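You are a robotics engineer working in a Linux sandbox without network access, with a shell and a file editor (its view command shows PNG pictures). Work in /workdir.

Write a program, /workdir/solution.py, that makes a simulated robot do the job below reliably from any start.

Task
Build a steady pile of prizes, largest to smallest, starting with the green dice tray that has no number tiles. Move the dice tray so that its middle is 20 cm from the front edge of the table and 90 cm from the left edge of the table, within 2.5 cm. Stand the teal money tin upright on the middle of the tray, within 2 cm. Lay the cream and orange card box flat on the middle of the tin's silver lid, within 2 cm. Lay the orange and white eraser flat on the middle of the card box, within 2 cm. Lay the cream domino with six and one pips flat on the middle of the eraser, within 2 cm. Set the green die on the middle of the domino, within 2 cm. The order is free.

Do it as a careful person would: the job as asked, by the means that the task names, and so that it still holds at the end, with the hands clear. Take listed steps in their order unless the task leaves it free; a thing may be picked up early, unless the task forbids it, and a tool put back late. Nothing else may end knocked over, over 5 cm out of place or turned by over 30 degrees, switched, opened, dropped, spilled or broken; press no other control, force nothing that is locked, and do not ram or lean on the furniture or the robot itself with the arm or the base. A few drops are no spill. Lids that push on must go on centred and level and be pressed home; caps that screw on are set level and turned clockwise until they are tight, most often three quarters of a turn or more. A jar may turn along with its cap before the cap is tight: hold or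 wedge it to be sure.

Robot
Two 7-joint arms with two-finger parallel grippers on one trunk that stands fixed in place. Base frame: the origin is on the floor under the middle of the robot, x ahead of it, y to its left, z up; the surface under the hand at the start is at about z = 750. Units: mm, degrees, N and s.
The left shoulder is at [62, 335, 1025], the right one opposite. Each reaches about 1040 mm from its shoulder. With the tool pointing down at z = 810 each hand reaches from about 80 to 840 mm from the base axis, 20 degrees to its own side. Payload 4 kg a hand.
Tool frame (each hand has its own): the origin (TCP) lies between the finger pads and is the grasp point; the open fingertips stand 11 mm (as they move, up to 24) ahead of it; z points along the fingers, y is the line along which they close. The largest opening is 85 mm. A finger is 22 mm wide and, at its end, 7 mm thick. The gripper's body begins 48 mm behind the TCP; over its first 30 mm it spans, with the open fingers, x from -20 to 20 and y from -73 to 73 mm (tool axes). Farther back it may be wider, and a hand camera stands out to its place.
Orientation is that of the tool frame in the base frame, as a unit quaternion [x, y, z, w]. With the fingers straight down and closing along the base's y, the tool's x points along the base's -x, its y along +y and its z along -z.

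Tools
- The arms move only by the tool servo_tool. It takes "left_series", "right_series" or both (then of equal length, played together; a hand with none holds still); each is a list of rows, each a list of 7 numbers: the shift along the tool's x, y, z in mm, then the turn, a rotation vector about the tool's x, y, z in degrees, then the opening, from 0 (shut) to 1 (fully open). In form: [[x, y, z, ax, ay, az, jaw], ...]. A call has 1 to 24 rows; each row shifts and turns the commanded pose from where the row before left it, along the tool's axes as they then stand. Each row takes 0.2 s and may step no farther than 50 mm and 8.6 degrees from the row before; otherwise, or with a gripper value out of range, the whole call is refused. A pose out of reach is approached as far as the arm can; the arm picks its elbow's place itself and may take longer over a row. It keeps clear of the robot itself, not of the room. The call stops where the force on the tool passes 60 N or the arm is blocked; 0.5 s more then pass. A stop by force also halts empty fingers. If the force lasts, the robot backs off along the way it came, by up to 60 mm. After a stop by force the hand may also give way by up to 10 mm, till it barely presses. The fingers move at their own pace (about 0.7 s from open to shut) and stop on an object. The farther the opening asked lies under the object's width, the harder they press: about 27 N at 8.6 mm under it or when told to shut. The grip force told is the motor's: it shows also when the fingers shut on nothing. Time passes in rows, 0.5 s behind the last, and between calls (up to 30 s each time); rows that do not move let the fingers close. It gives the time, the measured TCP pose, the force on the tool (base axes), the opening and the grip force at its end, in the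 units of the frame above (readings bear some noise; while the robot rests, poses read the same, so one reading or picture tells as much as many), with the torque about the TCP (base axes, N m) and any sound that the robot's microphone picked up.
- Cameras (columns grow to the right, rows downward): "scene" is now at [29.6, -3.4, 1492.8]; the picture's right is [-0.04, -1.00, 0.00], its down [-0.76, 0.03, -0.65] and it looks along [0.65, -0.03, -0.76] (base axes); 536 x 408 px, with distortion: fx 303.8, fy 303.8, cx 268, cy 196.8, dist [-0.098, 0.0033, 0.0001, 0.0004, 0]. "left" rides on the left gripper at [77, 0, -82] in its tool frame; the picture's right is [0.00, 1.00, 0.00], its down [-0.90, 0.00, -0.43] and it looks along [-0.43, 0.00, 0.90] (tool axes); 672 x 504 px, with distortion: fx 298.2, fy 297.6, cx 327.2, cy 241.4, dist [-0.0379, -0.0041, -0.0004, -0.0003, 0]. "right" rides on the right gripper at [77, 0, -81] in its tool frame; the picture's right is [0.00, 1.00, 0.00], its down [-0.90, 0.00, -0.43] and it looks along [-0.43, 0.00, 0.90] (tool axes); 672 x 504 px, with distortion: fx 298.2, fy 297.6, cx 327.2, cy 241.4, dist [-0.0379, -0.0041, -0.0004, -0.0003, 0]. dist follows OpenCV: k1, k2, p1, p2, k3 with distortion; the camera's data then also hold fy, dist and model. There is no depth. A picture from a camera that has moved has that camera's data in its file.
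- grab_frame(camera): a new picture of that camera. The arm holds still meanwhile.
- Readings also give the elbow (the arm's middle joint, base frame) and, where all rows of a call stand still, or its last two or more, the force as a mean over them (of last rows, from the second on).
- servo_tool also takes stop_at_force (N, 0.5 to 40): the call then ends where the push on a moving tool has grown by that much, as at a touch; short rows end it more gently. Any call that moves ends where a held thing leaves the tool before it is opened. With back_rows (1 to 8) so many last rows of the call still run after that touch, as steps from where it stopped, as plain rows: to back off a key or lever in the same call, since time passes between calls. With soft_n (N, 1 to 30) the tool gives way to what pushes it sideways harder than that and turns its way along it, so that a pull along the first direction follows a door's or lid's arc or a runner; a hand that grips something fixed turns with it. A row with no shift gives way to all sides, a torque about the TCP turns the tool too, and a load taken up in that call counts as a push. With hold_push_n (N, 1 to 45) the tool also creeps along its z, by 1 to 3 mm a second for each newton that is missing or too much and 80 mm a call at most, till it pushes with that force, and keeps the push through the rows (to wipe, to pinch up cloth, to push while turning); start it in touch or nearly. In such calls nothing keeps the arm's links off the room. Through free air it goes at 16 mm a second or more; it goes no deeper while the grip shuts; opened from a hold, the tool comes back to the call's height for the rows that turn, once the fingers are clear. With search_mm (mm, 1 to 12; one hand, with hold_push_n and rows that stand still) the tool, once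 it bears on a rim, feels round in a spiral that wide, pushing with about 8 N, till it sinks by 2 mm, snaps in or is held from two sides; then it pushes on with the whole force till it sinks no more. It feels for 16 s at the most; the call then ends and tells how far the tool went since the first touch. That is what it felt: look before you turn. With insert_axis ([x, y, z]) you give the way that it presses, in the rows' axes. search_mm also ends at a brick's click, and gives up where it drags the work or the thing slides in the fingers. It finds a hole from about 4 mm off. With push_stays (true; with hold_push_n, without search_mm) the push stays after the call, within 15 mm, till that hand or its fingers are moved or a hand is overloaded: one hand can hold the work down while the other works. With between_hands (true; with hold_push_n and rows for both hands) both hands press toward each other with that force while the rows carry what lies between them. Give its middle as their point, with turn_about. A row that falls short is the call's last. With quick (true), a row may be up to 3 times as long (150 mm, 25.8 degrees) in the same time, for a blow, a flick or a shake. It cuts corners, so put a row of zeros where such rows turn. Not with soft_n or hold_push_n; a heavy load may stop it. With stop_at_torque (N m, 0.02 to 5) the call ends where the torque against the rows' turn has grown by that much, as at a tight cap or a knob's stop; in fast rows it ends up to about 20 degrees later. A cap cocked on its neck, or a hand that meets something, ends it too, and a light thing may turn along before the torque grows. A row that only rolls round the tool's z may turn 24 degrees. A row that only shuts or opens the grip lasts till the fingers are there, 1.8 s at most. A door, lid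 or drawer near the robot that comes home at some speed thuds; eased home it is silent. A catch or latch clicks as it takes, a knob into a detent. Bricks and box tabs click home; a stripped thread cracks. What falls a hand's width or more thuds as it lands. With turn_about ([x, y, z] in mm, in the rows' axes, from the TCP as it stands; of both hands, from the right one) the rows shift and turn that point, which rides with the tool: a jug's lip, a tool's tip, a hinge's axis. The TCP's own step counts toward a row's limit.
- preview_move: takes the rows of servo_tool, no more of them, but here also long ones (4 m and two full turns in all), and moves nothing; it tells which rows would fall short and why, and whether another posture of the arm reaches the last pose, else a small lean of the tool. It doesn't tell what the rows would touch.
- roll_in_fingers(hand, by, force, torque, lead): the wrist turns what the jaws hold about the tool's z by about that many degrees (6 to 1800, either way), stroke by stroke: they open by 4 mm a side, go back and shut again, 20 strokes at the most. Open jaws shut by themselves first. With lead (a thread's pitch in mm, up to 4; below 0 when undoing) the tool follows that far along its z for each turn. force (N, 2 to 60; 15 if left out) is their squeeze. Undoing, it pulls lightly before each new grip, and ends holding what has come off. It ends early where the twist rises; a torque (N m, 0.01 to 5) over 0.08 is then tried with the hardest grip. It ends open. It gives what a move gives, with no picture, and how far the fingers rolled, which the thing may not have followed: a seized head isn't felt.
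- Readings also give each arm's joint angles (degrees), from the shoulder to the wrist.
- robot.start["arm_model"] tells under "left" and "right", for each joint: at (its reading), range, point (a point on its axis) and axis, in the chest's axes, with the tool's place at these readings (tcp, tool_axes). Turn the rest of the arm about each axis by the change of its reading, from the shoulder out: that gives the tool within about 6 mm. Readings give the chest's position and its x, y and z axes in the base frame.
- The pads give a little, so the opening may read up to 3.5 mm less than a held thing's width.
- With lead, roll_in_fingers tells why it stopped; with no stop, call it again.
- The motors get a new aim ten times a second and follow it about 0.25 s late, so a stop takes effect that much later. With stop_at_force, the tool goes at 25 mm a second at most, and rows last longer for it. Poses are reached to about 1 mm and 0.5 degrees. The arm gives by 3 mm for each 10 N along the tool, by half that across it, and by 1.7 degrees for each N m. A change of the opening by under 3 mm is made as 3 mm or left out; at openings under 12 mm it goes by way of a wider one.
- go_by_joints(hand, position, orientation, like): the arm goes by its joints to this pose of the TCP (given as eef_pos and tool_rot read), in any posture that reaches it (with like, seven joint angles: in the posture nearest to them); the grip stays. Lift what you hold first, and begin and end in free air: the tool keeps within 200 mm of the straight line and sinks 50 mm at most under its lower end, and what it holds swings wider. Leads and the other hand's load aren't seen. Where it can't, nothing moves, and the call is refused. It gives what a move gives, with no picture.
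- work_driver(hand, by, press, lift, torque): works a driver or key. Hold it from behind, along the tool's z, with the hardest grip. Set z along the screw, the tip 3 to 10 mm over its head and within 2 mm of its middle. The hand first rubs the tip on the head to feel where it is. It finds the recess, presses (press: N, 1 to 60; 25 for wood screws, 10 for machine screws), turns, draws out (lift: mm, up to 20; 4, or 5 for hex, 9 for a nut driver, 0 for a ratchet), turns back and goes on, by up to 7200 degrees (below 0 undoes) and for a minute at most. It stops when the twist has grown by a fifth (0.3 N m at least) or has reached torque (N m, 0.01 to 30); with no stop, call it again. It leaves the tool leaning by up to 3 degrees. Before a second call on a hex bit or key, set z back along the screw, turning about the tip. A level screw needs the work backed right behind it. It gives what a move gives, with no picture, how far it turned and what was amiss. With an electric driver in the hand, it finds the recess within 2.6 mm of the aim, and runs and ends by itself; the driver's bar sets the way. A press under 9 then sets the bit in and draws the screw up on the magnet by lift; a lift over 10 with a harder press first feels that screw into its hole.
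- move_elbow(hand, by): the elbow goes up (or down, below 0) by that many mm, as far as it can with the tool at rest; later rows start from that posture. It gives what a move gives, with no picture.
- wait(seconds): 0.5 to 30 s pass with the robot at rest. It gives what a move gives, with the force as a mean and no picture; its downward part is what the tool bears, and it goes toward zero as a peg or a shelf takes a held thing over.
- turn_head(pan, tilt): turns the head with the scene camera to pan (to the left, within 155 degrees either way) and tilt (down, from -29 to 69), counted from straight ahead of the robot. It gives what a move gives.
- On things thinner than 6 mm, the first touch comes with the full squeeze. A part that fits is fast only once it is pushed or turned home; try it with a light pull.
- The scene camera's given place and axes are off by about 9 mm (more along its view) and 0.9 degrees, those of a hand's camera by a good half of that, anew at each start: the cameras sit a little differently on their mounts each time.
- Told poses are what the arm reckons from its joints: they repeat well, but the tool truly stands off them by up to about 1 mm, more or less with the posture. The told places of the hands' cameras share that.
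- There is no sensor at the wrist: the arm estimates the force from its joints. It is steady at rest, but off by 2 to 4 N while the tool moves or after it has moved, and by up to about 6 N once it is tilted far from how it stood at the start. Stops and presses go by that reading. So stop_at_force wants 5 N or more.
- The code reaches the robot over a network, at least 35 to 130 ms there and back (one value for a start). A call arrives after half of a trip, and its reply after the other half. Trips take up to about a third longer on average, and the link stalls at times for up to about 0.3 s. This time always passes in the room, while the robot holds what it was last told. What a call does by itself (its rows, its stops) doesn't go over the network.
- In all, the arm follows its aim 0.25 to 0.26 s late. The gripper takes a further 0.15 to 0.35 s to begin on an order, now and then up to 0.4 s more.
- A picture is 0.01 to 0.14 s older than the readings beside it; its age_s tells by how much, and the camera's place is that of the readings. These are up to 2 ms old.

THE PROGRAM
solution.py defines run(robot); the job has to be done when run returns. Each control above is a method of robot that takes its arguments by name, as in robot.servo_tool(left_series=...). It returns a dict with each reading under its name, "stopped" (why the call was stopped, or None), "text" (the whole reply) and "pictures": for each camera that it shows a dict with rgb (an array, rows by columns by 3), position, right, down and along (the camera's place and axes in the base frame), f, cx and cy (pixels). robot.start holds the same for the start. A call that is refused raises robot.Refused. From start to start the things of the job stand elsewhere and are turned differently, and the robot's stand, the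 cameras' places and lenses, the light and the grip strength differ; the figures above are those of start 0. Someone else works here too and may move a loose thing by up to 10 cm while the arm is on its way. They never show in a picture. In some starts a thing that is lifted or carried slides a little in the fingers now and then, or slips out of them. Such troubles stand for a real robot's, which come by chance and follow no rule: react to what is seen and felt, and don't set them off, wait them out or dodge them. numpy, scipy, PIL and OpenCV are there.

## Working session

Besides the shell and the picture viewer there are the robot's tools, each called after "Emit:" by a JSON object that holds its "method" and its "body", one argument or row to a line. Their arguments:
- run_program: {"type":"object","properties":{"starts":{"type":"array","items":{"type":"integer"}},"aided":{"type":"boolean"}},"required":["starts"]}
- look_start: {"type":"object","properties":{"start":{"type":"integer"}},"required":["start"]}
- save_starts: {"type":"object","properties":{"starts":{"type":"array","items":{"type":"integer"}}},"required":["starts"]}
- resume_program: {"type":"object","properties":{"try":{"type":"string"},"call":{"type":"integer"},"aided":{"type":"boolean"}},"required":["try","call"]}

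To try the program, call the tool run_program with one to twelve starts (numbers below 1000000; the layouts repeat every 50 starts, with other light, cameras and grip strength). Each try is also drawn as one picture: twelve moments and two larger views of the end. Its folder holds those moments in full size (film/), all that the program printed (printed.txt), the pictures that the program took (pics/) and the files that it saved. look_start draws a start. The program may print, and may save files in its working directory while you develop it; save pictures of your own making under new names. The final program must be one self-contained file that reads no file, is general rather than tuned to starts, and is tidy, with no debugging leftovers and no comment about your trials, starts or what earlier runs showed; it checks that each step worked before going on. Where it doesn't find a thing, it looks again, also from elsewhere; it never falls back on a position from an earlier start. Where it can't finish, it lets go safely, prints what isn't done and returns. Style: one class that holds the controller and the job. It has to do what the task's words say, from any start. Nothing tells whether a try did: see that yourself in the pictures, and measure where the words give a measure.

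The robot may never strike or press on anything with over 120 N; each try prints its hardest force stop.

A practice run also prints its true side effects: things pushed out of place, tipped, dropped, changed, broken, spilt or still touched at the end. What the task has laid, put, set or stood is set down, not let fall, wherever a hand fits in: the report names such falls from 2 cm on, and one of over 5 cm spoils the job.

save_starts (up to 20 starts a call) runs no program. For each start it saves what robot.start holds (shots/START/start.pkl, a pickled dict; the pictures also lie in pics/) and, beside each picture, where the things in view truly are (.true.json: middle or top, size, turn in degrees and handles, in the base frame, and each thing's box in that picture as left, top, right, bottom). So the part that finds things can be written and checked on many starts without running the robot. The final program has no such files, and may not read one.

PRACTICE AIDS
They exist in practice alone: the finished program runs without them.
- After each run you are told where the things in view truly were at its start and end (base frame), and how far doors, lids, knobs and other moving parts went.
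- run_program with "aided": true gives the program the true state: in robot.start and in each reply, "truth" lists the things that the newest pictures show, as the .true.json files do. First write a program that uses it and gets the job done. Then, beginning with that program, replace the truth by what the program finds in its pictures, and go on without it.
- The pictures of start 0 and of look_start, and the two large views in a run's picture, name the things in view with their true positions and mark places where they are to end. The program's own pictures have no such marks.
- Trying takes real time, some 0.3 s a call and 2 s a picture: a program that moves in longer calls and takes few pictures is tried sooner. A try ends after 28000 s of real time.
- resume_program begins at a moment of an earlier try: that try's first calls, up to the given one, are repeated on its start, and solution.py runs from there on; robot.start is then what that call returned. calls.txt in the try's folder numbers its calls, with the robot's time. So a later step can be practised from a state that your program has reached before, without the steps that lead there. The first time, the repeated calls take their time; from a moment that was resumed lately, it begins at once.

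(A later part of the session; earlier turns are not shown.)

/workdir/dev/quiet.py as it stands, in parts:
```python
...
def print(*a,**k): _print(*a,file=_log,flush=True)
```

```bash
cd /workdir; md5sum solution.py dev/final_backup.py runs/035_start35/solution.py runs/036_start49/solution.py; python3 -c "import ast;ast.parse(open('solution.py').read());print('parses')"; ls dev; cat mkd.sh dev/mkd.sh 2>/dev/null; ls runs/039_start35 runs/039_start35/film; sed -n 74,84p runs/035_start35/calls.txt; echo; sed -n 74,84p runs/039_start35/calls.txt
```

```text
a0018c4d25dde437731f701e75927072  solution.py
a0018c4d25dde437731f701e75927072  dev/final_backup.py
a0018c4d25dde437731f701e75927072  runs/035_start35/solution.py
a0018c4d25dde437731f701e75927072  runs/036_start49/solution.py
parses
aided.py
base.py
data.py
drop.py
ds.py
exp1.py
exp2.py
final_backup.py
m0.py
main.py
main_v1.py
main_v2.py
main_v3.py
main_v4.py
main_v5.py
main_v6.py
main_v7.py
off.py
quiet.py
sheet2.py
sol_prev.py
vis0.py
wrap.py
cat dev/main.py dev/wrap.py dev/drop.py > solution.py; echo "WHO=$1; RANGE=$2" >> solution.py
runs/039_start35:
calls.txt
film
film.png
printed.txt
solution.py

runs/039_start35/film:
00_127s.png
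01_135s.png
02_152s.png
03_161s.png
04_182s.png
05_196s.png
06_225s.png
07_238s.png
08_273s.png
09_290s.png
10_327s.png
11_336s.png
74 122.4 s wait
75 122.5 s grab_frame
76 125.0 s servo_tool
77 127.5 s servo_tool
78 129.5 s servo_tool
79 130.7 s servo_tool
80 132.7 s servo_tool
81 134.1 s servo_tool
82 135.9 s servo_tool
83 138.1 s go_by_joints
84 138.9 s servo_tool

74 122.4 s wait
75 122.5 s grab_frame
76 125.0 s servo_tool
77 127.5 s servo_tool
78 130.5 s servo_tool
79 131.7 s servo_tool
80 133.7 s servo_tool
81 135.2 s servo_tool
82 137.0 s servo_tool
83 139.6 s go_by_joints
84 140.4 s servo_tool
```

View /workdir/runs/039_start35/film.png

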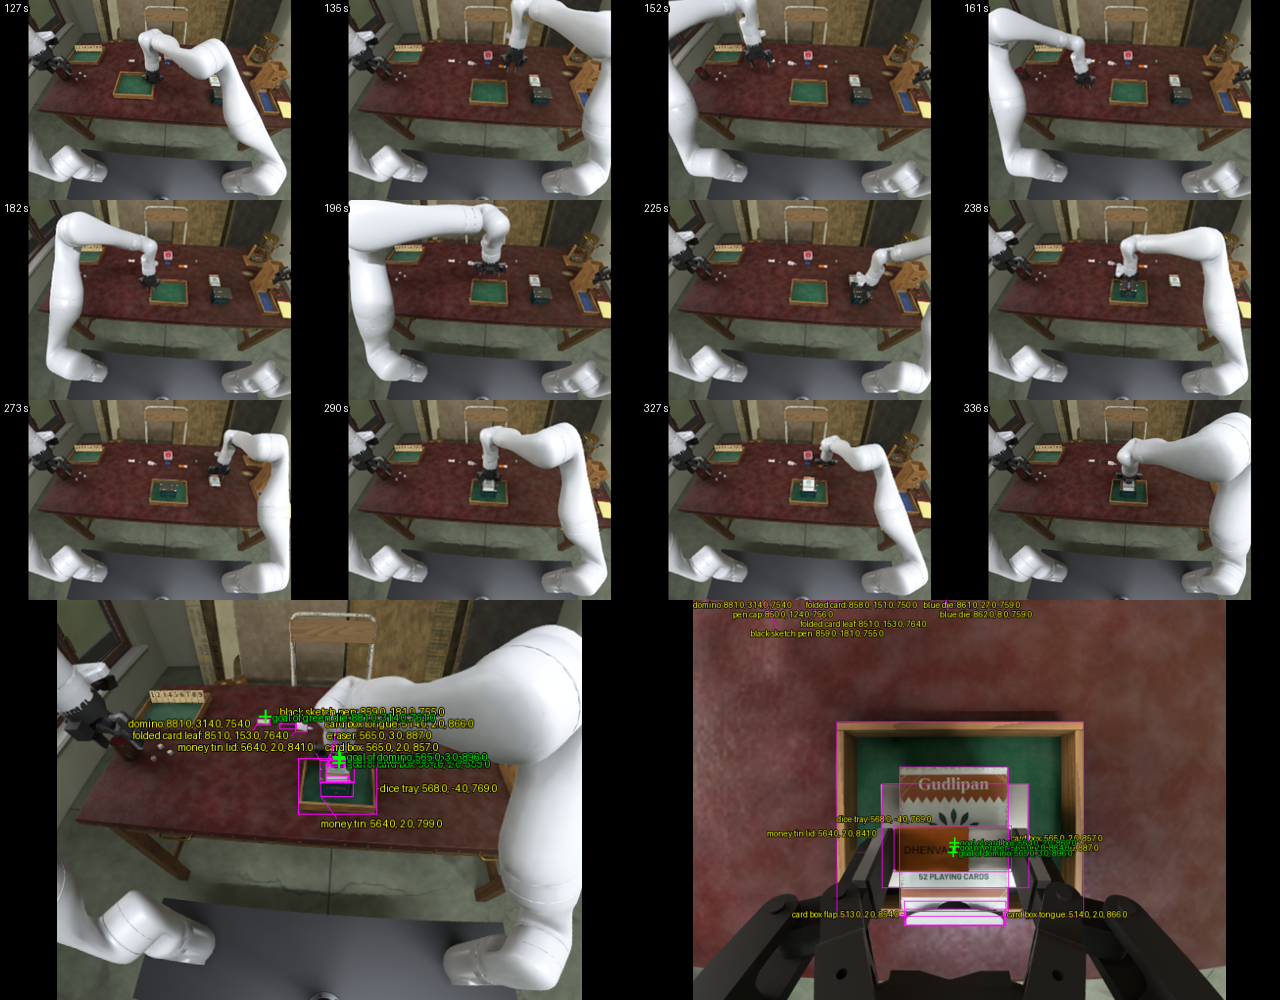

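```bash
cd /workdir; cat dev/drop.py; echo ------; cat dev/wrap.py; echo ------; cat dev/quiet.py; ls *.sh dev/*.sh 2>/dev/null; for d in runs/0{26,27,28,29,30,31,32,33}_*; do echo "$d $(tail -1 $d/solution.py | cut -c1-80) | $(tail -1 $d/printed.txt | cut -c1-100)"; done
```

```text
# ======== forced drops ========
import random as _rd
class Drop(Dev):
    dropped=set(); cur=None
    def transfer(s,prize,g):
        s.cur=(prize,g); o=super().transfer(prize,g); s.cur=None; return o
    def glide(s,hand,*poses,step=35.0):
        if s.cur and len(poses)>3 and s.cur[0].name in WHO and s.cur[0].name not in s.dropped and s.cur[1].target[2]>750:
            prize,g=s.cur; s.dropped.add(prize.name)
            rnd=_rd.Random(int(abs(s.robot.start['left_eef_pos'][0])*10)+len(s.dropped))
            d=rnd.uniform(*RANGE)
            k=min(range(len(poses)),key=lambda i:abs(np.linalg.norm(poses[i][0][:2]-poses[-1][0][:2])-d))
            super().glide(hand,*poses[:k+1],step=step)
            gap=s.gap[hand]; s.set_gap(hand,g.grip[3]+10); s.set_gap(hand,gap)
            t=s.photo(hand).T.get(prize.name)
            L('DROP',prize.name,round(d),t); s.ev.append(f'DROP {prize.name} {d:.0f}'+(f" at {np.array(t['centre'])-[*s.goal[:2],750]} tilt {t['tilt']}" if t else ''))
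            return False
        return super().glide(hand,*poses,step=step)
def run(robot):
    d=Drop(robot)
    try: d.run()
    except Exception: L(_tb.format_exc()); print(_tb.format_exc()[-600:])
    print('; '.join(d.ev)[:1100])
------


# ======== development wrapper ========
import pickle as _pk, time as _tm, traceback as _tb
_log=open('log.txt','w')
def L(*a): print(*a,file=_log,flush=True)
np.set_printoptions(suppress=True,precision=1,linewidth=200)
TN={'money tin':'money tin lid'}
class Dev(PileBuilder):
    n=0; T={}; ev=[]
    def command(s,control,**a):
        stop=super().command(control,**a)
        nm=getattr(control,'__name__','?')
        h=a.get('hand') or ('left' if 'left_series' in a else 'right' if 'right_series' in a else None)
        if h: L('  cmd',nm,h,len(a.get(h+'_series',[])),a.get('stop_at_force',''),np.array(s.state[h+'_eef_pos']),'F',s.state[h+'_force'],'gap',s.state[h+'_finger_gap'],s.state[h+'_gripper_force'],'q',np.round(s.state[h+'_joint angles']).astype(int),'t',s.state['clock'],stop or '')
        for k in list(s.state):
            if 'reach' in k or 'heard' in k: L('  NOTE',k,s.state[k]); s.ev.append(f'{k[:16]}:{str(s.state.pop(k))[:20]}')
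        if stop and 'changed by as much' not in stop: s.ev.append('STOP '+stop[:50])
        return stop
    def photo(s,hand):
        g=s.robot.grab_frame; box={}
        class P:
            def __getattr__(_,k): return getattr(R,k)
            def grab_frame(_,**a): box['r']=g(**a); return box['r']
        R=s.robot; s.robot=P()
        try: v=super().photo(hand)
        finally: s.robot=R
        s.n+=1; v.n=s.n; v.hand=hand; v.T={t['name']:t for t in box['r'].get('truth',[]) if 'centre' in t or t['name']=='table front'}; s.T.update(v.T)
        d={k:x for k,x in vars(v).items() if k not in('rgb','clear')}; d['mount']=s.mounts.get(hand); d['pile']=[(p.name,p.place) for p in s.pile]
        d['jpg']=cv2.imencode('.jpg',v.rgb,[cv2.IMWRITE_JPEG_QUALITY,97])[1]
        _pk.dump(d,open(f'v{s.n:03d}.pkl','wb')); return v
    def calibrate(s,V):
        m=super().calibrate(V); L('mount',V[0].hand,m); return m
    def find_goal(s):
        g=super().find_goal(); L('goal',g,s.T.get('table front',{}).get('top')); return g
    def match(s,*a,**k):
        o=super().match(*a,**k); s.last=o; return o
    def spot(s,prize,view,near,radius,levels,sure=1.0):
        s.sc=[]; m=s.match
        def mm(*a,**k): o=m(*a,**k); s.sc.append(o[0]); return o
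        s.match=mm
        try: p=super().spot(prize,view,near,radius,levels,sure)
        finally: del s.match
        t=view.T.get(TN.get(prize.name,prize.name))
        L('spot',prize.name,'v',view.n,p,[(round(float(a),2),int(b[2])) for a,b in s.sc[1::2]],'err',None if p is None or not t else np.r_[p[:2]-t['centre'][:2],s.wrap(p[3]-t['yaw']-90,min(180,prize.symmetry))],t and (t['centre'],t['tilt']))
        if p is None and view.tool[0][2]>812: s.ev.append(f'miss {prize.name} v{view.n}' if not(s.ev and (s.ev[-1].startswith('miss '+prize.name) or s.ev[-1]=='m')) else 'm')
        return p
    def find_upset(s,prize):
        p=super().find_upset(prize); L('upset',prize.name,'v',s.n,prize.place,s.T.get(prize.name))
        s.ev.append(f'UPSET {prize.name} v{s.n} {p}')
        return p
    def candidates(s,prize):
        t=_tm.time(); c=super().candidates(prize); L('cand',prize.name,c,round(_tm.time()-t,1)); return c
    def plan_move(s,prize):
        g=super().plan_move(prize); L('grasp',prize.name,g.hand,g.grip[:4],'yaw',g.yaw,'tilt',g.tilt,'gap',g.gap,'cost',round(g.cost),'risk',round(g.risk),g.source,g.target)
        if g.target[2]==750 and s.pile: s.ev.append('via '+prize.name)
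        np.savez_compressed(f'h{s.n:03d}.npz',h=s.obstacles(prize).astype(np.int16)); return g
    def plan_slide(s,prize,c):
        g=super().plan_slide(prize,c); L("slide",prize.name,np.round(c),g and (g.hand,g.yaw,g.tilt,round(g.risk),g.source,g.target)); s.ev.append(('slide ' if g else 'noslide ')+prize.name); return g
    def set_aside(s,prize):
        L('aside',prize.name); s.ev.append('aside '+prize.name); return super().set_aside(prize)
    def can_follow(s,h,p):
        o=super().can_follow(h,p)
        if not o: L('cannot follow',s.robot.preview_move(**s.series(h,p))['text'][:600]); s.ev.append('nofollow')
        return o
    def pick(s,prize,g):
        o=super().pick(prize,g); L('pick',prize.name,o)
        if not o: s.ev.append('pickfail '+prize.name)
        return o
    def transfer(s,prize,g):
        o=super().transfer(prize,g); L('transfer',prize.name,o)
        if not o: s.ev.append('transferfail '+prize.name)
        return o
    def lies_right(s,prize):
        o=super().lies_right(prize); L('lies',prize.name,o,prize.place[:3]-s.target()[:3])
        if not o and np.linalg.norm(prize.place[:2]-s.goal[:2])<130: s.ev.append('off '+prize.name)
        return o
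def run(robot):
    d=Dev(robot)
    try: d.run()
    except Exception: L(_tb.format_exc()); print(_tb.format_exc()[-600:])
    print('; '.join(d.ev)[:700])
------
_log=open('log.txt','w')
_print=print
def print(*a,**k): _print(*a,file=_log,flush=True)
lg.sh
mk.sh
mkd.sh
runs/026_start200 WHO=('card box',); RANGE=(55,130) | DROP card box 75 at [ 13. -82.  41.] tilt 59; transferfail card box; miss card box v28; m; m; m; m; 
runs/026_start211 WHO=('card box',); RANGE=(55,130) | DROP card box 60 at [ 30. -52. 107.] tilt 0; transferfail card box; via card box
runs/026_start214 WHO=('card box',); RANGE=(55,130) | pickfail dice tray; DROP card box 79 at [ 31. -88.  34.] tilt 145; transferfail card box; miss card 
runs/026_start217 WHO=('card box',); RANGE=(55,130) | pickfail dice tray; DROP card box 120 at [124. -71.  32.] tilt 31; transferfail card box; miss card 
runs/026_start220 WHO=('card box',); RANGE=(55,130) | DROP card box 128 at [125. -86.  32.] tilt 31; transferfail card box; miss card box v28; STOP stoppe
runs/026_start223 WHO=('card box',); RANGE=(55,130) | DROP card box 119 at [  46. -109.   48.] tilt 0; transferfail card box; miss card box v28; m; m; m; 
runs/027_start201 WHO=('eraser',); RANGE=(50,125) | slide eraser; via eraser; DROP eraser 98 at [53. 82. 12.] tilt 0; transferfail eraser; via eraser; p
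runs/027_start204 WHO=('eraser',); RANGE=(50,125) | heard:thud; DROP eraser 97 at [89. 37. 44.] tilt 0; transferfail eraser; miss eraser v33; m; m; pick
runs/027_start205 WHO=('eraser',); RANGE=(50,125) | heard:thud; DROP eraser 97 at [ 57. -61.  12.] tilt 180; transferfail eraser; miss dice tray v33; vi
runs/027_start208 WHO=('eraser',); RANGE=(50,125) | heard:thud; DROP eraser 55 at [ 63. -10.  12.] tilt 180; transferfail eraser; slide eraser; via eras
runs/027_start212 WHO=('eraser',); RANGE=(50,125) | DROP eraser 103 at [ 64. -76.  12.] tilt 0; transferfail eraser; via eraser; pickfail eraser; miss e
runs/027_start215 WHO=('eraser',); RANGE=(50,125) | heard:thud; DROP eraser 66 at [66. 26. 12.] tilt 0; transferfail eraser; via eraser
runs/027_start218 WHO=('eraser',); RANGE=(50,125) | heard:thud; DROP eraser 71 at [ 64. -27.  12.] tilt 0; transferfail eraser; via eraser
runs/027_start221 WHO=('eraser',); RANGE=(50,125) | slide eraser; heard:thud; DROP eraser 57 at [ 69. -18.  12.] tilt 180; transferfail eraser; slide er
runs/028_start202 WHO=('domino',); RANGE=(50,125) | via eraser; heard:thud; DROP domino 120 at [50. 79. 10.] tilt 0; transferfail domino; via domino
runs/028_start203 WHO=('domino',); RANGE=(50,125) | pickfail domino; slide domino; via domino; DROP domino 89 at [59.  2. 10.] tilt 0; transferfail domi
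runs/028_start206 WHO=('domino',); RANGE=(50,125) | DROP domino 63 at [-23.  76.  10.] tilt 180; transferfail domino; miss domino v38; m; m; m; m; m; m;
runs/028_start207 WHO=('domino',); RANGE=(50,125) | heard:thud; DROP domino 83 at [ 65. -15.  10.] tilt 180; transferfail domino; miss domino v38; m; m;
runs/028_start209 WHO=('domino',); RANGE=(50,125) | miss eraser v28; m; m; m; m; m; m; m; m
runs/028_start213 WHO=('domino',); RANGE=(50,125) | STOP stopped in row 3 (right hand): the held thing left; transferfail card box; STOP stopped in row 
runs/028_start219 WHO=('domino',); RANGE=(50,125) | miss eraser v28; m; m; m; m; m; m; m; m
runs/028_start222 WHO=('domino',); RANGE=(50,125) | DROP domino 54 at [44. 73. 10.] tilt 0; transferfail domino; via domino; heard:thud; miss eraser v43
runs/029_*  | 
runs/030_*  | 
runs/031_*  | 
runs/032_*  | 
runs/033_*  | tail: cannot open 'runs/029_*/solution.py' for reading: No such file or directory
tail: cannot open 'runs/029_*/printed.txt' for reading: No such file or directory
tail: cannot open 'runs/030_*/solution.py' for reading: No such file or directory
tail: cannot open 'runs/030_*/printed.txt' for reading: No such file or directory
tail: cannot open 'runs/031_*/solution.py' for reading: No such file or directory
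tail: cannot open 'runs/031_*/printed.txt' for reading: No such file or directory
tail: cannot open 'runs/032_*/solution.py' for reading: No such file or directory
tail: cannot open 'runs/032_*/printed.txt' for reading: No such file or directory
tail: cannot open 'runs/033_*/solution.py' for reading: No such file or directory
tail: cannot open 'runs/033_*/printed.txt' for reading: No such file or directory
```

```bash
cd /workdir; sh mkd.sh "('eraser',)" "(50,125)"; tail -2 solution.py
```

```text
    print('; '.join(d.ev)[:1100])
WHO=('eraser',); RANGE=(50,125)
```

Emit:
{"method": "run_program", "body": {
  "starts": [204,208,212],
  "aided": true
}}

```text
start 204: the program ran to its end; ended at 470 s after 264 calls; force stops 0; side effects: none; picture: runs/042_start204/film.png
truly, at the start (base frame, mm): dice tray middle [536.0, 350.0, 769.0], turned -90.0 degrees; table front top [515.0, 0.0, 750.0], turned -90.0 degrees; money tin middle [426.0, -206.0, 793.0], turned -90.0 degrees; dice tray top [536.0, 350.0, 756.0], turned -92.0 degrees; card box middle [793.0, -410.0, 760.0], turned -90.0 degrees; money tin lid middle [426.0, -206.0, 835.0], turned -90.0 degrees; eraser middle [939.0, 157.0, 756.0], turned -90.0 degrees; domino middle [729.0, 325.0, 754.0], turned -90.0 degrees; green die middle [696.0, -163.0, 758.0], turned 85.0 degrees
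truly, at the end (base frame, mm): dice tray middle [567.0, 2.0, 769.0], turned -90.0 degrees; table front top [515.0, 0.0, 750.0], turned -90.0 degrees; money tin middle [569.0, 6.0, 799.0], turned -90.0 degrees; dice tray top [567.0, 2.0, 756.0], turned -92.0 degrees; card box middle [569.0, 7.0, 857.0], turned -90.0 degrees; money tin lid middle [569.0, 6.0, 841.0], turned -90.0 degrees; eraser middle [569.0, 8.0, 872.0], turned -89.0 degrees; domino middle [567.0, 10.0, 882.0], turned -89.0 degrees; green die middle [568.0, 12.0, 894.0], turned 92.0 degrees; dice tower middle [580.0, -660.0, 865.0], turned -90.0 degrees
truly, parts that move: card box tongue turns from 0 (shut) to 95 (open) degrees: -7.1 at the start, -7.1 to -6.1 on the way, -6.1 at the end; card box flap turns from 0 (shut) to 90 (open) degrees: 38.8 at the start, 38.8 to 39.2 on the way, 39.2 at the end; card box left tab turns from 90 (shut) to 95 (open) degrees: 80 at the start, 80 to 80 on the way, 80 at the end; dice cage turns from 0 (shut) to 180 (open) degrees: 0 at the start, 0 to 0 on the way, 0 at the end; dice drawer slides from 0 (shut) to 300 (open) mm: 0 at the start, 0 to 0 on the way, 0 at the end; number nine tile turns from 0 (shut) to 118 (open) degrees: -0 at the start, -0 to -0 on the way, -0 at the end; number eight tile turns from 0 (shut) to 118 (open) degrees: -0 at the start, -0 to -0 on the way, -0 at the end; folded card leaf turns from -50 (shut) to 120 (open) degrees: 0.6 at the start, 0.6 to 0.6 on the way, 0.6 at the end
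The pile is built.
heard:thud; DROP eraser 97 at [90. 40. 44.] tilt 0; transferfail eraser; miss dice tray v33; via eraser

start 208: the program ran to its end; ended at 787 s after 442 calls; force stops 0; side effects: none; picture: runs/042_start208/film.png
truly, at the start (base frame, mm): dice tray middle [550.0, 421.0, 769.0], turned -90.0 degrees; table front top [515.0, 50.0, 750.0], turned -90.0 degrees; money tin middle [457.0, -179.0, 793.0], turned -90.0 degrees; dice tray top [550.0, 421.0, 756.0], turned -92.0 degrees; card box middle [731.0, -151.0, 760.0], turned -90.0 degrees; money tin lid middle [457.0, -179.0, 835.0], turned -90.0 degrees; eraser middle [817.0, -37.0, 756.0], turned -90.0 degrees; domino middle [819.0, 248.0, 754.0], turned -90.0 degrees; green die middle [916.0, -199.0, 758.0], turned -19.0 degrees; card box tongue middle [681.0, -151.0, 769.0], turned to -7.1 degrees (shut 0.0, open 95.0); card box left tab middle [685.0, -123.0, 760.0], turned to 80.0 degrees (shut 90.0, open 95.0); folded card leaf middle [851.0, 203.0, 764.0], turned to 0.6 degrees (shut -50.0, open 120.0); black sketch pen middle [859.0, 231.0, 755.0], turned 77.0 degrees; pen cap middle [850.0, 174.0, 756.0], turned 77.0 degrees; folded card middle [858.0, 201.0, 750.0], turned -104.0 degrees
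truly, at the end (base frame, mm): dice tray middle [570.0, 50.0, 769.0], turned -90.0 degrees; table front top [515.0, 50.0, 750.0], turned -90.0 degrees; money tin middle [567.0, 52.0, 799.0], turned -90.0 degrees; dice tray top [570.0, 50.0, 756.0], turned -92.0 degrees; card box middle [568.0, 52.0, 857.0], turned -90.0 degrees; money tin lid middle [567.0, 52.0, 841.0], turned -90.0 degrees; eraser middle [568.0, 51.0, 872.0], turned -89.0 degrees; domino middle [569.0, 52.0, 882.0], turned -88.0 degrees; green die middle [568.0, 52.0, 894.0], turned 1.0 degrees; dice tower middle [580.0, -610.0, 865.0], turned -90.0 degrees
truly, parts that move: card box tongue turns from 0 (shut) to 95 (open) degrees: -7.1 at the start, -7.1 to -5.3 on the way, -5.3 at the end; card box left tab turns from 90 (shut) to 95 (open) degrees: 80 at the start, 80 to 80 on the way, 80 at the end; folded card leaf turns from -50 (shut) to 120 (open) degrees: 0.6 at the start, 0.6 to 0.6 on the way, 0.6 at the end; dice cage turns from 0 (shut) to 180 (open) degrees: 0 at the start, 0 to 0 on the way, 0 at the end; card box right tab turns from 90 (shut) to 95 (open) degrees: 80 at the start, 80 to 80 on the way, 80 at the end; card box flap turns from 0 (shut) to 90 (open) degrees: 38.8 at the start, 38.8 to 39.6 on the way, 39.6 at the end; number nine tile turns from 0 (shut) to 118 (open) degrees: -0 at the start, -0 to -0 on the way, -0 at the end; dice drawer slides from 0 (shut) to 300 (open) mm: 0 at the start, 0 to 0 on the way, 0 at the end
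The pile is built.
pickfail dice tray; heard:thud; DROP eraser 55 at [ 50. -10.  12.] tilt 0; transferfail eraser; miss eraser v36; m; m; m; m; UPSET eraser v40 True; aside card box; via card box; aside eraser; noslide eraser; aside money tin; via money tin; aside eraser; via eraser

start 212: the program ran to its end; ended at 614 s after 325 calls; force stops 0; side effects: none; picture: runs/042_start212/film.png
truly, at the start (base frame, mm): dice tray middle [545.0, 172.0, 769.0], turned -90.0 degrees; table front top [465.0, -50.0, 750.0], turned -90.0 degrees; money tin middle [400.0, -420.0, 793.0], turned -90.0 degrees; dice tray top [545.0, 172.0, 756.0], turned -92.0 degrees; card box middle [605.0, -298.0, 760.0], turned -90.0 degrees; money tin lid middle [400.0, -420.0, 835.0], turned -90.0 degrees; eraser middle [662.0, -223.0, 756.0], turned -90.0 degrees; domino middle [800.0, 241.0, 754.0], turned -90.0 degrees; green die middle [782.0, -409.0, 758.0], turned 29.0 degrees; card box tongue middle [554.0, -298.0, 769.0], turned to -7.1 degrees (shut 0.0, open 95.0); card box flap middle [553.0, -298.0, 758.0], turned to 38.8 degrees (shut 0.0, open 90.0); card box left tab middle [559.0, -270.0, 760.0], turned to 80.0 degrees (shut 90.0, open 95.0); dice tower middle [530.0, -710.0, 865.0], turned -90.0 degrees
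truly, at the end (base frame, mm): dice tray middle [516.0, -49.0, 769.0], turned -90.0 degrees; table front top [465.0, -50.0, 750.0], turned -90.0 degrees; money tin middle [516.0, -46.0, 799.0], turned -92.0 degrees; dice tray top [516.0, -49.0, 756.0], turned -92.0 degrees; card box middle [516.0, -46.0, 857.0], turned -92.0 degrees; money tin lid middle [516.0, -46.0, 841.0], turned -92.0 degrees; eraser middle [516.0, -45.0, 872.0], turned -93.0 degrees; domino middle [513.0, -44.0, 882.0], turned -93.0 degrees; green die middle [516.0, -42.0, 894.0], turned -3.0 degrees; dice tower middle [530.0, -710.0, 865.0], turned -90.0 degrees; white die middle [600.0, 650.0, 758.0], turned -78.0 degrees
truly, parts that move: card box tongue turns from 0 (shut) to 95 (open) degrees: -7.1 at the start, -7.1 to -5.4 on the way, -5.4 at the end; card box flap turns from 0 (shut) to 90 (open) degrees: 38.8 at the start, 38.8 to 39.7 on the way, 39.7 at the end; card box left tab turns from 90 (shut) to 95 (open) degrees: 80 at the start, 80 to 80 on the way, 80 at the end; dice cage turns from 0 (shut) to 180 (open) degrees: 0 at the start, 0 to 0 on the way, 0 at the end; number nine tile turns from 0 (shut) to 118 (open) degrees: -0 at the start, -0 to -0 on the way, -0 at the end; number eight tile turns from 0 (shut) to 118 (open) degrees: -0 at the start, -0 to -0 on the way, -0 at the end; number seven tile turns from 0 (shut) to 118 (open) degrees: -0 at the start, -0 to -0 on the way, -0 at the end; folded card leaf turns from -50 (shut) to 120 (open) degrees: 0.6 at the start, 0.6 to 0.6 on the way, 0.6 at the end
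The pile is built.
DROP eraser 103 at [ 62. -77.  12.] tilt 0; transferfail eraser; via eraser; pickfail eraser; via eraser; pickfail eraser; slide eraser; via eraser
```

```bash
cd /workdir; sh mkd.sh "('domino',)" "(50,125)"; tail -1 solution.py
```

```text
WHO=('domino',); RANGE=(50,125)
```

Emit:
{"method": "run_program", "body": {
  "starts": [222,203,209,219],
  "aided": true
}}

```text
start 222: the program ran to its end; ended at 1779 s after 919 calls; force stops 0; side effects: domino was dropped, not set down; picture: runs/043_start222/film.png
truly, at the start (base frame, mm): dice tray middle [490.0, 138.0, 769.0], turned -90.0 degrees; table front top [565.0, 0.0, 750.0], turned -90.0 degrees; money tin middle [618.0, -450.0, 793.0], turned -90.0 degrees; dice tray top [490.0, 138.0, 756.0], turned -92.0 degrees; card box middle [867.0, -307.0, 760.0], turned -90.0 degrees; money tin lid middle [618.0, -450.0, 835.0], turned -90.0 degrees; eraser middle [804.0, 100.0, 756.0], turned -90.0 degrees; domino middle [766.0, 177.0, 754.0], turned -90.0 degrees; green die middle [947.0, -65.0, 758.0], turned 170.0 degrees
truly, at the end (base frame, mm): dice tray middle [616.0, 0.0, 769.0], turned -90.0 degrees; table front top [565.0, 0.0, 750.0], turned -90.0 degrees; money tin middle [617.0, 0.0, 799.0], turned -90.0 degrees; dice tray top [616.0, 0.0, 756.0], turned -92.0 degrees; card box middle [617.0, 1.0, 857.0], turned -90.0 degrees; money tin lid middle [617.0, 0.0, 841.0], turned -90.0 degrees; eraser middle [616.0, 1.0, 872.0], turned -90.0 degrees; dice tower middle [630.0, -660.0, 865.0], turned -90.0 degrees
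truly, parts that move: card box tongue turns from 0 (shut) to 95 (open) degrees: -7.1 at the start, -7.1 to -5 on the way, -5 at the end; card box flap turns from 0 (shut) to 90 (open) degrees: 38.8 at the start, 38.8 to 40.2 on the way, 40.2 at the end; card box left tab turns from 90 (shut) to 95 (open) degrees: 80 at the start, 80 to 80 on the way, 80 at the end; paper drawer slides from 0 (shut) to 300 (open) mm: 0 at the start, 0 to 0 on the way, 0 at the end; dice drawer slides from 0 (shut) to 300 (open) mm: 0 at the start, 0 to 0 on the way, 0 at the end; folded card leaf turns from -50 (shut) to 120 (open) degrees: 0.6 at the start, 0.6 to 0.6 on the way, 0.6 at the end; card box right tab turns from 90 (shut) to 95 (open) degrees: 80 at the start, 80 to 80 on the way, 80 at the end; dice cage turns from 0 (shut) to 180 (open) degrees: 0 at the start, 0 to 0 on the way, 0 at the end
Stopped: the domino was not found. Not piled up: domino, green die.
pickfail dice tray; DROP domino 54 at [44. 42. 18.] tilt 90; transferfail domino; miss domino v40; m; m; m; m; m; m; m; m; m; UPSET domino v44 True; aside eraser; via eraser; aside domino; miss domino v50; m; m; m; m; m; m; m; m; m; UPSET domino v54 True; slide domino; miss domino v55; m; m; m; m; m; m; m; m; m; UPSET domino v59 True; slide domino; miss domino v60; m; m; m; m; m; m; m; m; m; UPSET domino v64 True; slide domino; miss domino v65; m; m; m; m; m; m; m; m; m; UPSET domino v69 True; slide domino; miss domino v70; m; m; m; m; m; m; m; m; m; UPSET domino v74 True; slide domino; miss domino v75; m; m; m; m; m; m; m; m; m; UPSET domino v79 True; slide domino; miss domino v80; m; m; m; m; m; m; m; m; m; UPSET domino v84 True; aside card box; via card box; aside domino; miss domino v90; m; m; m; m; UPSET domino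 v94 False; miss domino v107; m; m; m; m; m; m; m; m; m; m; m; m; m; m; m; m; m; m; m; m; m; m; m; m; m; m

start 203: the program ran to its end; ended at 998 s after 564 calls; force stops 0; side effects: none; picture: runs/043_start203/film.png
truly, at the start (base frame, mm): dice tray middle [520.0, 284.0, 769.0], turned -90.0 degrees; table front top [515.0, -50.0, 750.0], turned -90.0 degrees; money tin middle [589.0, -352.0, 793.0], turned -90.0 degrees; dice tray top [520.0, 284.0, 756.0], turned -92.0 degrees; card box middle [724.0, -252.0, 760.0], turned -90.0 degrees; money tin lid middle [589.0, -352.0, 835.0], turned -90.0 degrees; eraser middle [852.0, -208.0, 756.0], turned -90.0 degrees; domino middle [946.0, 171.0, 754.0], turned -90.0 degrees; green die middle [895.0, -163.0, 758.0], turned 0.0 degrees; folded card leaf middle [851.0, 103.0, 764.0], turned to 0.6 degrees (shut -50.0, open 120.0); pen cap middle [850.0, 74.0, 756.0], turned 77.0 degrees; card box tongue middle [674.0, -252.0, 769.0], turned to -7.1 degrees (shut 0.0, open 95.0); black sketch pen middle [859.0, 131.0, 755.0], turned 77.0 degrees; card box left tab middle [678.0, -224.0, 760.0], turned to 80.0 degrees (shut 90.0, open 95.0); card box flap middle [672.0, -252.0, 758.0], turned to 38.8 degrees (shut 0.0, open 90.0); blue die middle [861.0, -23.0, 759.0], turned -82.0 degrees
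truly, at the end (base frame, mm): dice tray middle [568.0, -50.0, 769.0], turned -90.0 degrees; table front top [515.0, -50.0, 750.0], turned -90.0 degrees; money tin middle [568.0, -47.0, 799.0], turned 90.0 degrees; dice tray top [568.0, -50.0, 756.0], turned -92.0 degrees; card box middle [568.0, -47.0, 857.0], turned -90.0 degrees; money tin lid middle [568.0, -47.0, 841.0], turned 90.0 degrees; eraser middle [567.0, -46.0, 872.0], turned -90.0 degrees; domino middle [568.0, -46.0, 882.0], turned -90.0 degrees; green die middle [566.0, -47.0, 894.0], turned 1.0 degrees; dice tower middle [580.0, -710.0, 865.0], turned -90.0 degrees
truly, parts that move: folded card leaf turns from -50 (shut) to 120 (open) degrees: 0.6 at the start, 0.6 to 0.6 on the way, 0.6 at the end; card box tongue turns from 0 (shut) to 95 (open) degrees: -7.1 at the start, -7.1 to -5.1 on the way, -5.1 at the end; card box left tab turns from 90 (shut) to 95 (open) degrees: 80 at the start, 80 to 80 on the way, 80 at the end; card box flap turns from 0 (shut) to 90 (open) degrees: 38.8 at the start, 38.8 to 39.7 on the way, 39.7 at the end; dice cage turns from 0 (shut) to 180 (open) degrees: 0 at the start, 0 to 0 on the way, 0 at the end; number nine tile turns from 0 (shut) to 118 (open) degrees: -0 at the start, -0 to -0 on the way, -0 at the end; number eight tile turns from 0 (shut) to 118 (open) degrees: -0 at the start, -0 to -0 on the way, -0 at the end; number seven tile turns from 0 (shut) to 118 (open) degrees: -0 at the start, -0 to -0 on the way, -0 at the end
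The pile is built.
heard:thud; DROP domino 89 at [67. 47. 10.] tilt 180; transferfail domino; miss domino v38; m; m; m; m; m; m; m; m; m; UPSET domino v42 True; aside eraser; via eraser; pickfail eraser; via eraser; aside domino; miss domino v52; m; m; m; m; m; m; m; m; m; UPSET domino v56 True; aside card box; via card box; aside domino; miss domino v62; m; m; m; m; m; m; m; m; m; UPSET domino v66 True; aside money tin; via money tin; aside domino; miss domino v72; m; m; m; m; UPSET domino v76 True; via domino

start 209: the program ran to its end; ended at 1538 s after 845 calls; force stops 0; side effects: domino was dropped, not set down; card box doesn't lie flat; eraser doesn't lie flat; picture: runs/043_start209/film.png
truly, at the start (base frame, mm): dice tray middle [500.0, 83.0, 769.0], turned -90.0 degrees; table front top [515.0, 0.0, 750.0], turned -90.0 degrees; money tin middle [555.0, -252.0, 793.0], turned -90.0 degrees; dice tray top [500.0, 83.0, 756.0], turned -92.0 degrees; card box middle [841.0, -204.0, 760.0], turned -90.0 degrees; money tin lid middle [555.0, -252.0, 835.0], turned -90.0 degrees; eraser middle [951.0, 143.0, 756.0], turned -90.0 degrees; domino middle [720.0, 393.0, 754.0], turned -90.0 degrees; green die middle [842.0, -329.0, 758.0], turned -145.0 degrees; card box tongue middle [790.0, -204.0, 769.0], turned to -7.1 degrees (shut 0.0, open 95.0); card box flap middle [789.0, -204.0, 758.0], turned to 38.8 degrees (shut 0.0, open 90.0)
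truly, at the end (base frame, mm): dice tray middle [564.0, 1.0, 769.0], turned -90.0 degrees; table front top [515.0, 0.0, 750.0], turned -90.0 degrees; money tin middle [564.0, 3.0, 803.0], turned -90.0 degrees; dice tray top [564.0, 1.0, 756.0], turned -92.0 degrees; card box middle [559.0, 4.0, 860.0], turned -91.0 degrees; money tin lid middle [559.0, 3.0, 845.0], turned -90.0 degrees; eraser middle [559.0, 3.0, 876.0], turned -91.0 degrees; domino middle [611.0, 63.0, 760.0], turned 90.0 degrees; dice tower middle [580.0, -660.0, 865.0], turned -90.0 degrees
truly, parts that move: card box tongue turns from 0 (shut) to 95 (open) degrees: -7.1 at the start, -7.1 to -4.8 on the way, -4.8 at the end; card box flap turns from 0 (shut) to 90 (open) degrees: 38.8 at the start, 38.8 to 41.8 on the way, 41.8 at the end; dice cage turns from 0 (shut) to 180 (open) degrees: 0 at the start, 0 to 0 on the way, 0 at the end; paper drawer slides from 0 (shut) to 300 (open) mm: 0 at the start, 0 to 0 on the way, 0 at the end; folded card leaf turns from -50 (shut) to 120 (open) degrees: 0.6 at the start, 0.6 to 0.6 on the way, 0.6 at the end; number nine tile turns from 0 (shut) to 118 (open) degrees: -0 at the start, -0 to -0 on the way, -0 at the end; number eight tile turns from 0 (shut) to 118 (open) degrees: -0 at the start, -0 to -0 on the way, -0 at the end; dice drawer slides from 0 (shut) to 300 (open) mm: 0 at the start, 0 to 0 on the way, 0 at the end
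Stopped: the domino could not be set in its place. Not piled up: domino, green die.
STOP stopped in row 6 (left hand): the held thing left ; transferfail eraser; DROP domino 68 at [30. 76. 10.] tilt 180; transferfail domino; miss domino v43; m; m; m; m; m; m; m; m; m; UPSET domino v47 True; aside eraser; via eraser; aside domino; miss domino v53; m; m; m; m; m; m; m; m; m; UPSET domino v57 True; aside card box; via card box; aside domino; miss domino v63; m; m; m; m; m; m; m; m; m; UPSET domino v67 True; aside money tin; via money tin; aside domino; miss domino v73; m; m; m; m; m; m; m; m; m; UPSET domino v77 True; slide domino; miss domino v78; m; m; m; m; m; m; m; m; m; UPSET domino v82 True; slide domino; miss domino v83; m; m; m; m; m; m; m; m; m; UPSET domino v87 True; slide domino; miss domino v88; m; m; m; m; m; m; m; m; m; UPSET domino v92 True; slide domino; miss domino v93; m; m; m; m; m; m; m; m; m; UPSET domino v97 True; slide domino; miss domino v98; m; m; m; m; m; m; m; m; m; UPSET domino v102 True; slide domino; miss domino v103; m; m; m; m; m; m; m; m; m; UPSET domino v107 True; slide domino; miss domino v108; m; m; m; m; m; m; m; m; m; UPSET domino

start 219: the program ran to its end; ended at 894 s after 500 calls; force stops 0; side effects: none; picture: runs/043_start219/film.png
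truly, at the start (base frame, mm): dice tray middle [685.0, 235.0, 769.0], turned -90.0 degrees; table front top [565.0, 0.0, 750.0], turned -90.0 degrees; money tin middle [661.0, -434.0, 793.0], turned -90.0 degrees; dice tray top [685.0, 235.0, 756.0], turned -92.0 degrees; card box middle [878.0, -205.0, 760.0], turned -90.0 degrees; money tin lid middle [661.0, -434.0, 835.0], turned -90.0 degrees; eraser middle [838.0, -43.0, 756.0], turned -90.0 degrees; domino middle [981.0, 180.0, 754.0], turned -90.0 degrees; green die middle [881.0, -50.0, 758.0], turned -103.0 degrees; card box tongue middle [827.0, -205.0, 769.0], turned to -7.1 degrees (shut 0.0, open 95.0); card box flap middle [826.0, -205.0, 758.0], turned to 38.8 degrees (shut 0.0, open 90.0); dice tower middle [630.0, -660.0, 865.0], turned -90.0 degrees; paper drawer middle [628.0, -550.0, 643.0], slid to 0.0 (shut 0.0, open 300.0)
truly, at the end (base frame, mm): dice tray middle [616.0, 4.0, 769.0], turned -90.0 degrees; table front top [565.0, 0.0, 750.0], turned -90.0 degrees; money tin middle [619.0, 5.0, 799.0], turned -90.0 degrees; dice tray top [616.0, 4.0, 756.0], turned -92.0 degrees; card box middle [619.0, 5.0, 857.0], turned -90.0 degrees; money tin lid middle [619.0, 5.0, 841.0], turned -90.0 degrees; eraser middle [618.0, 6.0, 872.0], turned -92.0 degrees; domino middle [620.0, 6.0, 882.0], turned 87.0 degrees; green die middle [622.0, 5.0, 894.0], turned -92.0 degrees; dice tower middle [630.0, -660.0, 865.0], turned -90.0 degrees
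truly, parts that move: card box tongue turns from 0 (shut) to 95 (open) degrees: -7.1 at the start, -7.1 to -4.9 on the way, -4.9 at the end; card box flap turns from 0 (shut) to 90 (open) degrees: 38.8 at the start, 38.8 to 39.8 on the way, 39.8 at the end; paper drawer slides from 0 (shut) to 300 (open) mm: 0 at the start, 0 to 0 on the way, 0 at the end; dice cage turns from 0 (shut) to 180 (open) degrees: 0 at the start, 0 to 0 on the way, 0 at the end; folded card leaf turns from -50 (shut) to 120 (open) degrees: 0.6 at the start, 0.6 to 0.6 on the way, 0.6 at the end; dice drawer slides from 0 (shut) to 300 (open) mm: 0 at the start, 0 to 0 on the way, 0 at the end; number nine tile turns from 0 (shut) to 118 (open) degrees: -0 at the start, -0 to -0 on the way, -0 at the end; card box left tab turns from 90 (shut) to 95 (open) degrees: 80 at the start, 80 to 80 on the way, 80 at the end
The pile is built.
via domino; heard:thud; DROP domino 65 at [61. 65. 10.] tilt 0; transferfail domino; miss domino v43; m; m; m; m; m; m; m; m; m; UPSET domino v47 True; aside eraser; via eraser; aside domino; miss domino v53; m; m; m; m; m; m; m; m; m; UPSET domino v57 True; aside card box; via card box; aside domino; via domino; STOP stopped in row 7 (left hand): the held thing left ; transferfail domino
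```

```bash
cd /workdir; cp dev/final_backup.py solution.py; md5sum solution.py
```

```text
a0018c4d25dde437731f701e75927072  solution.py
```

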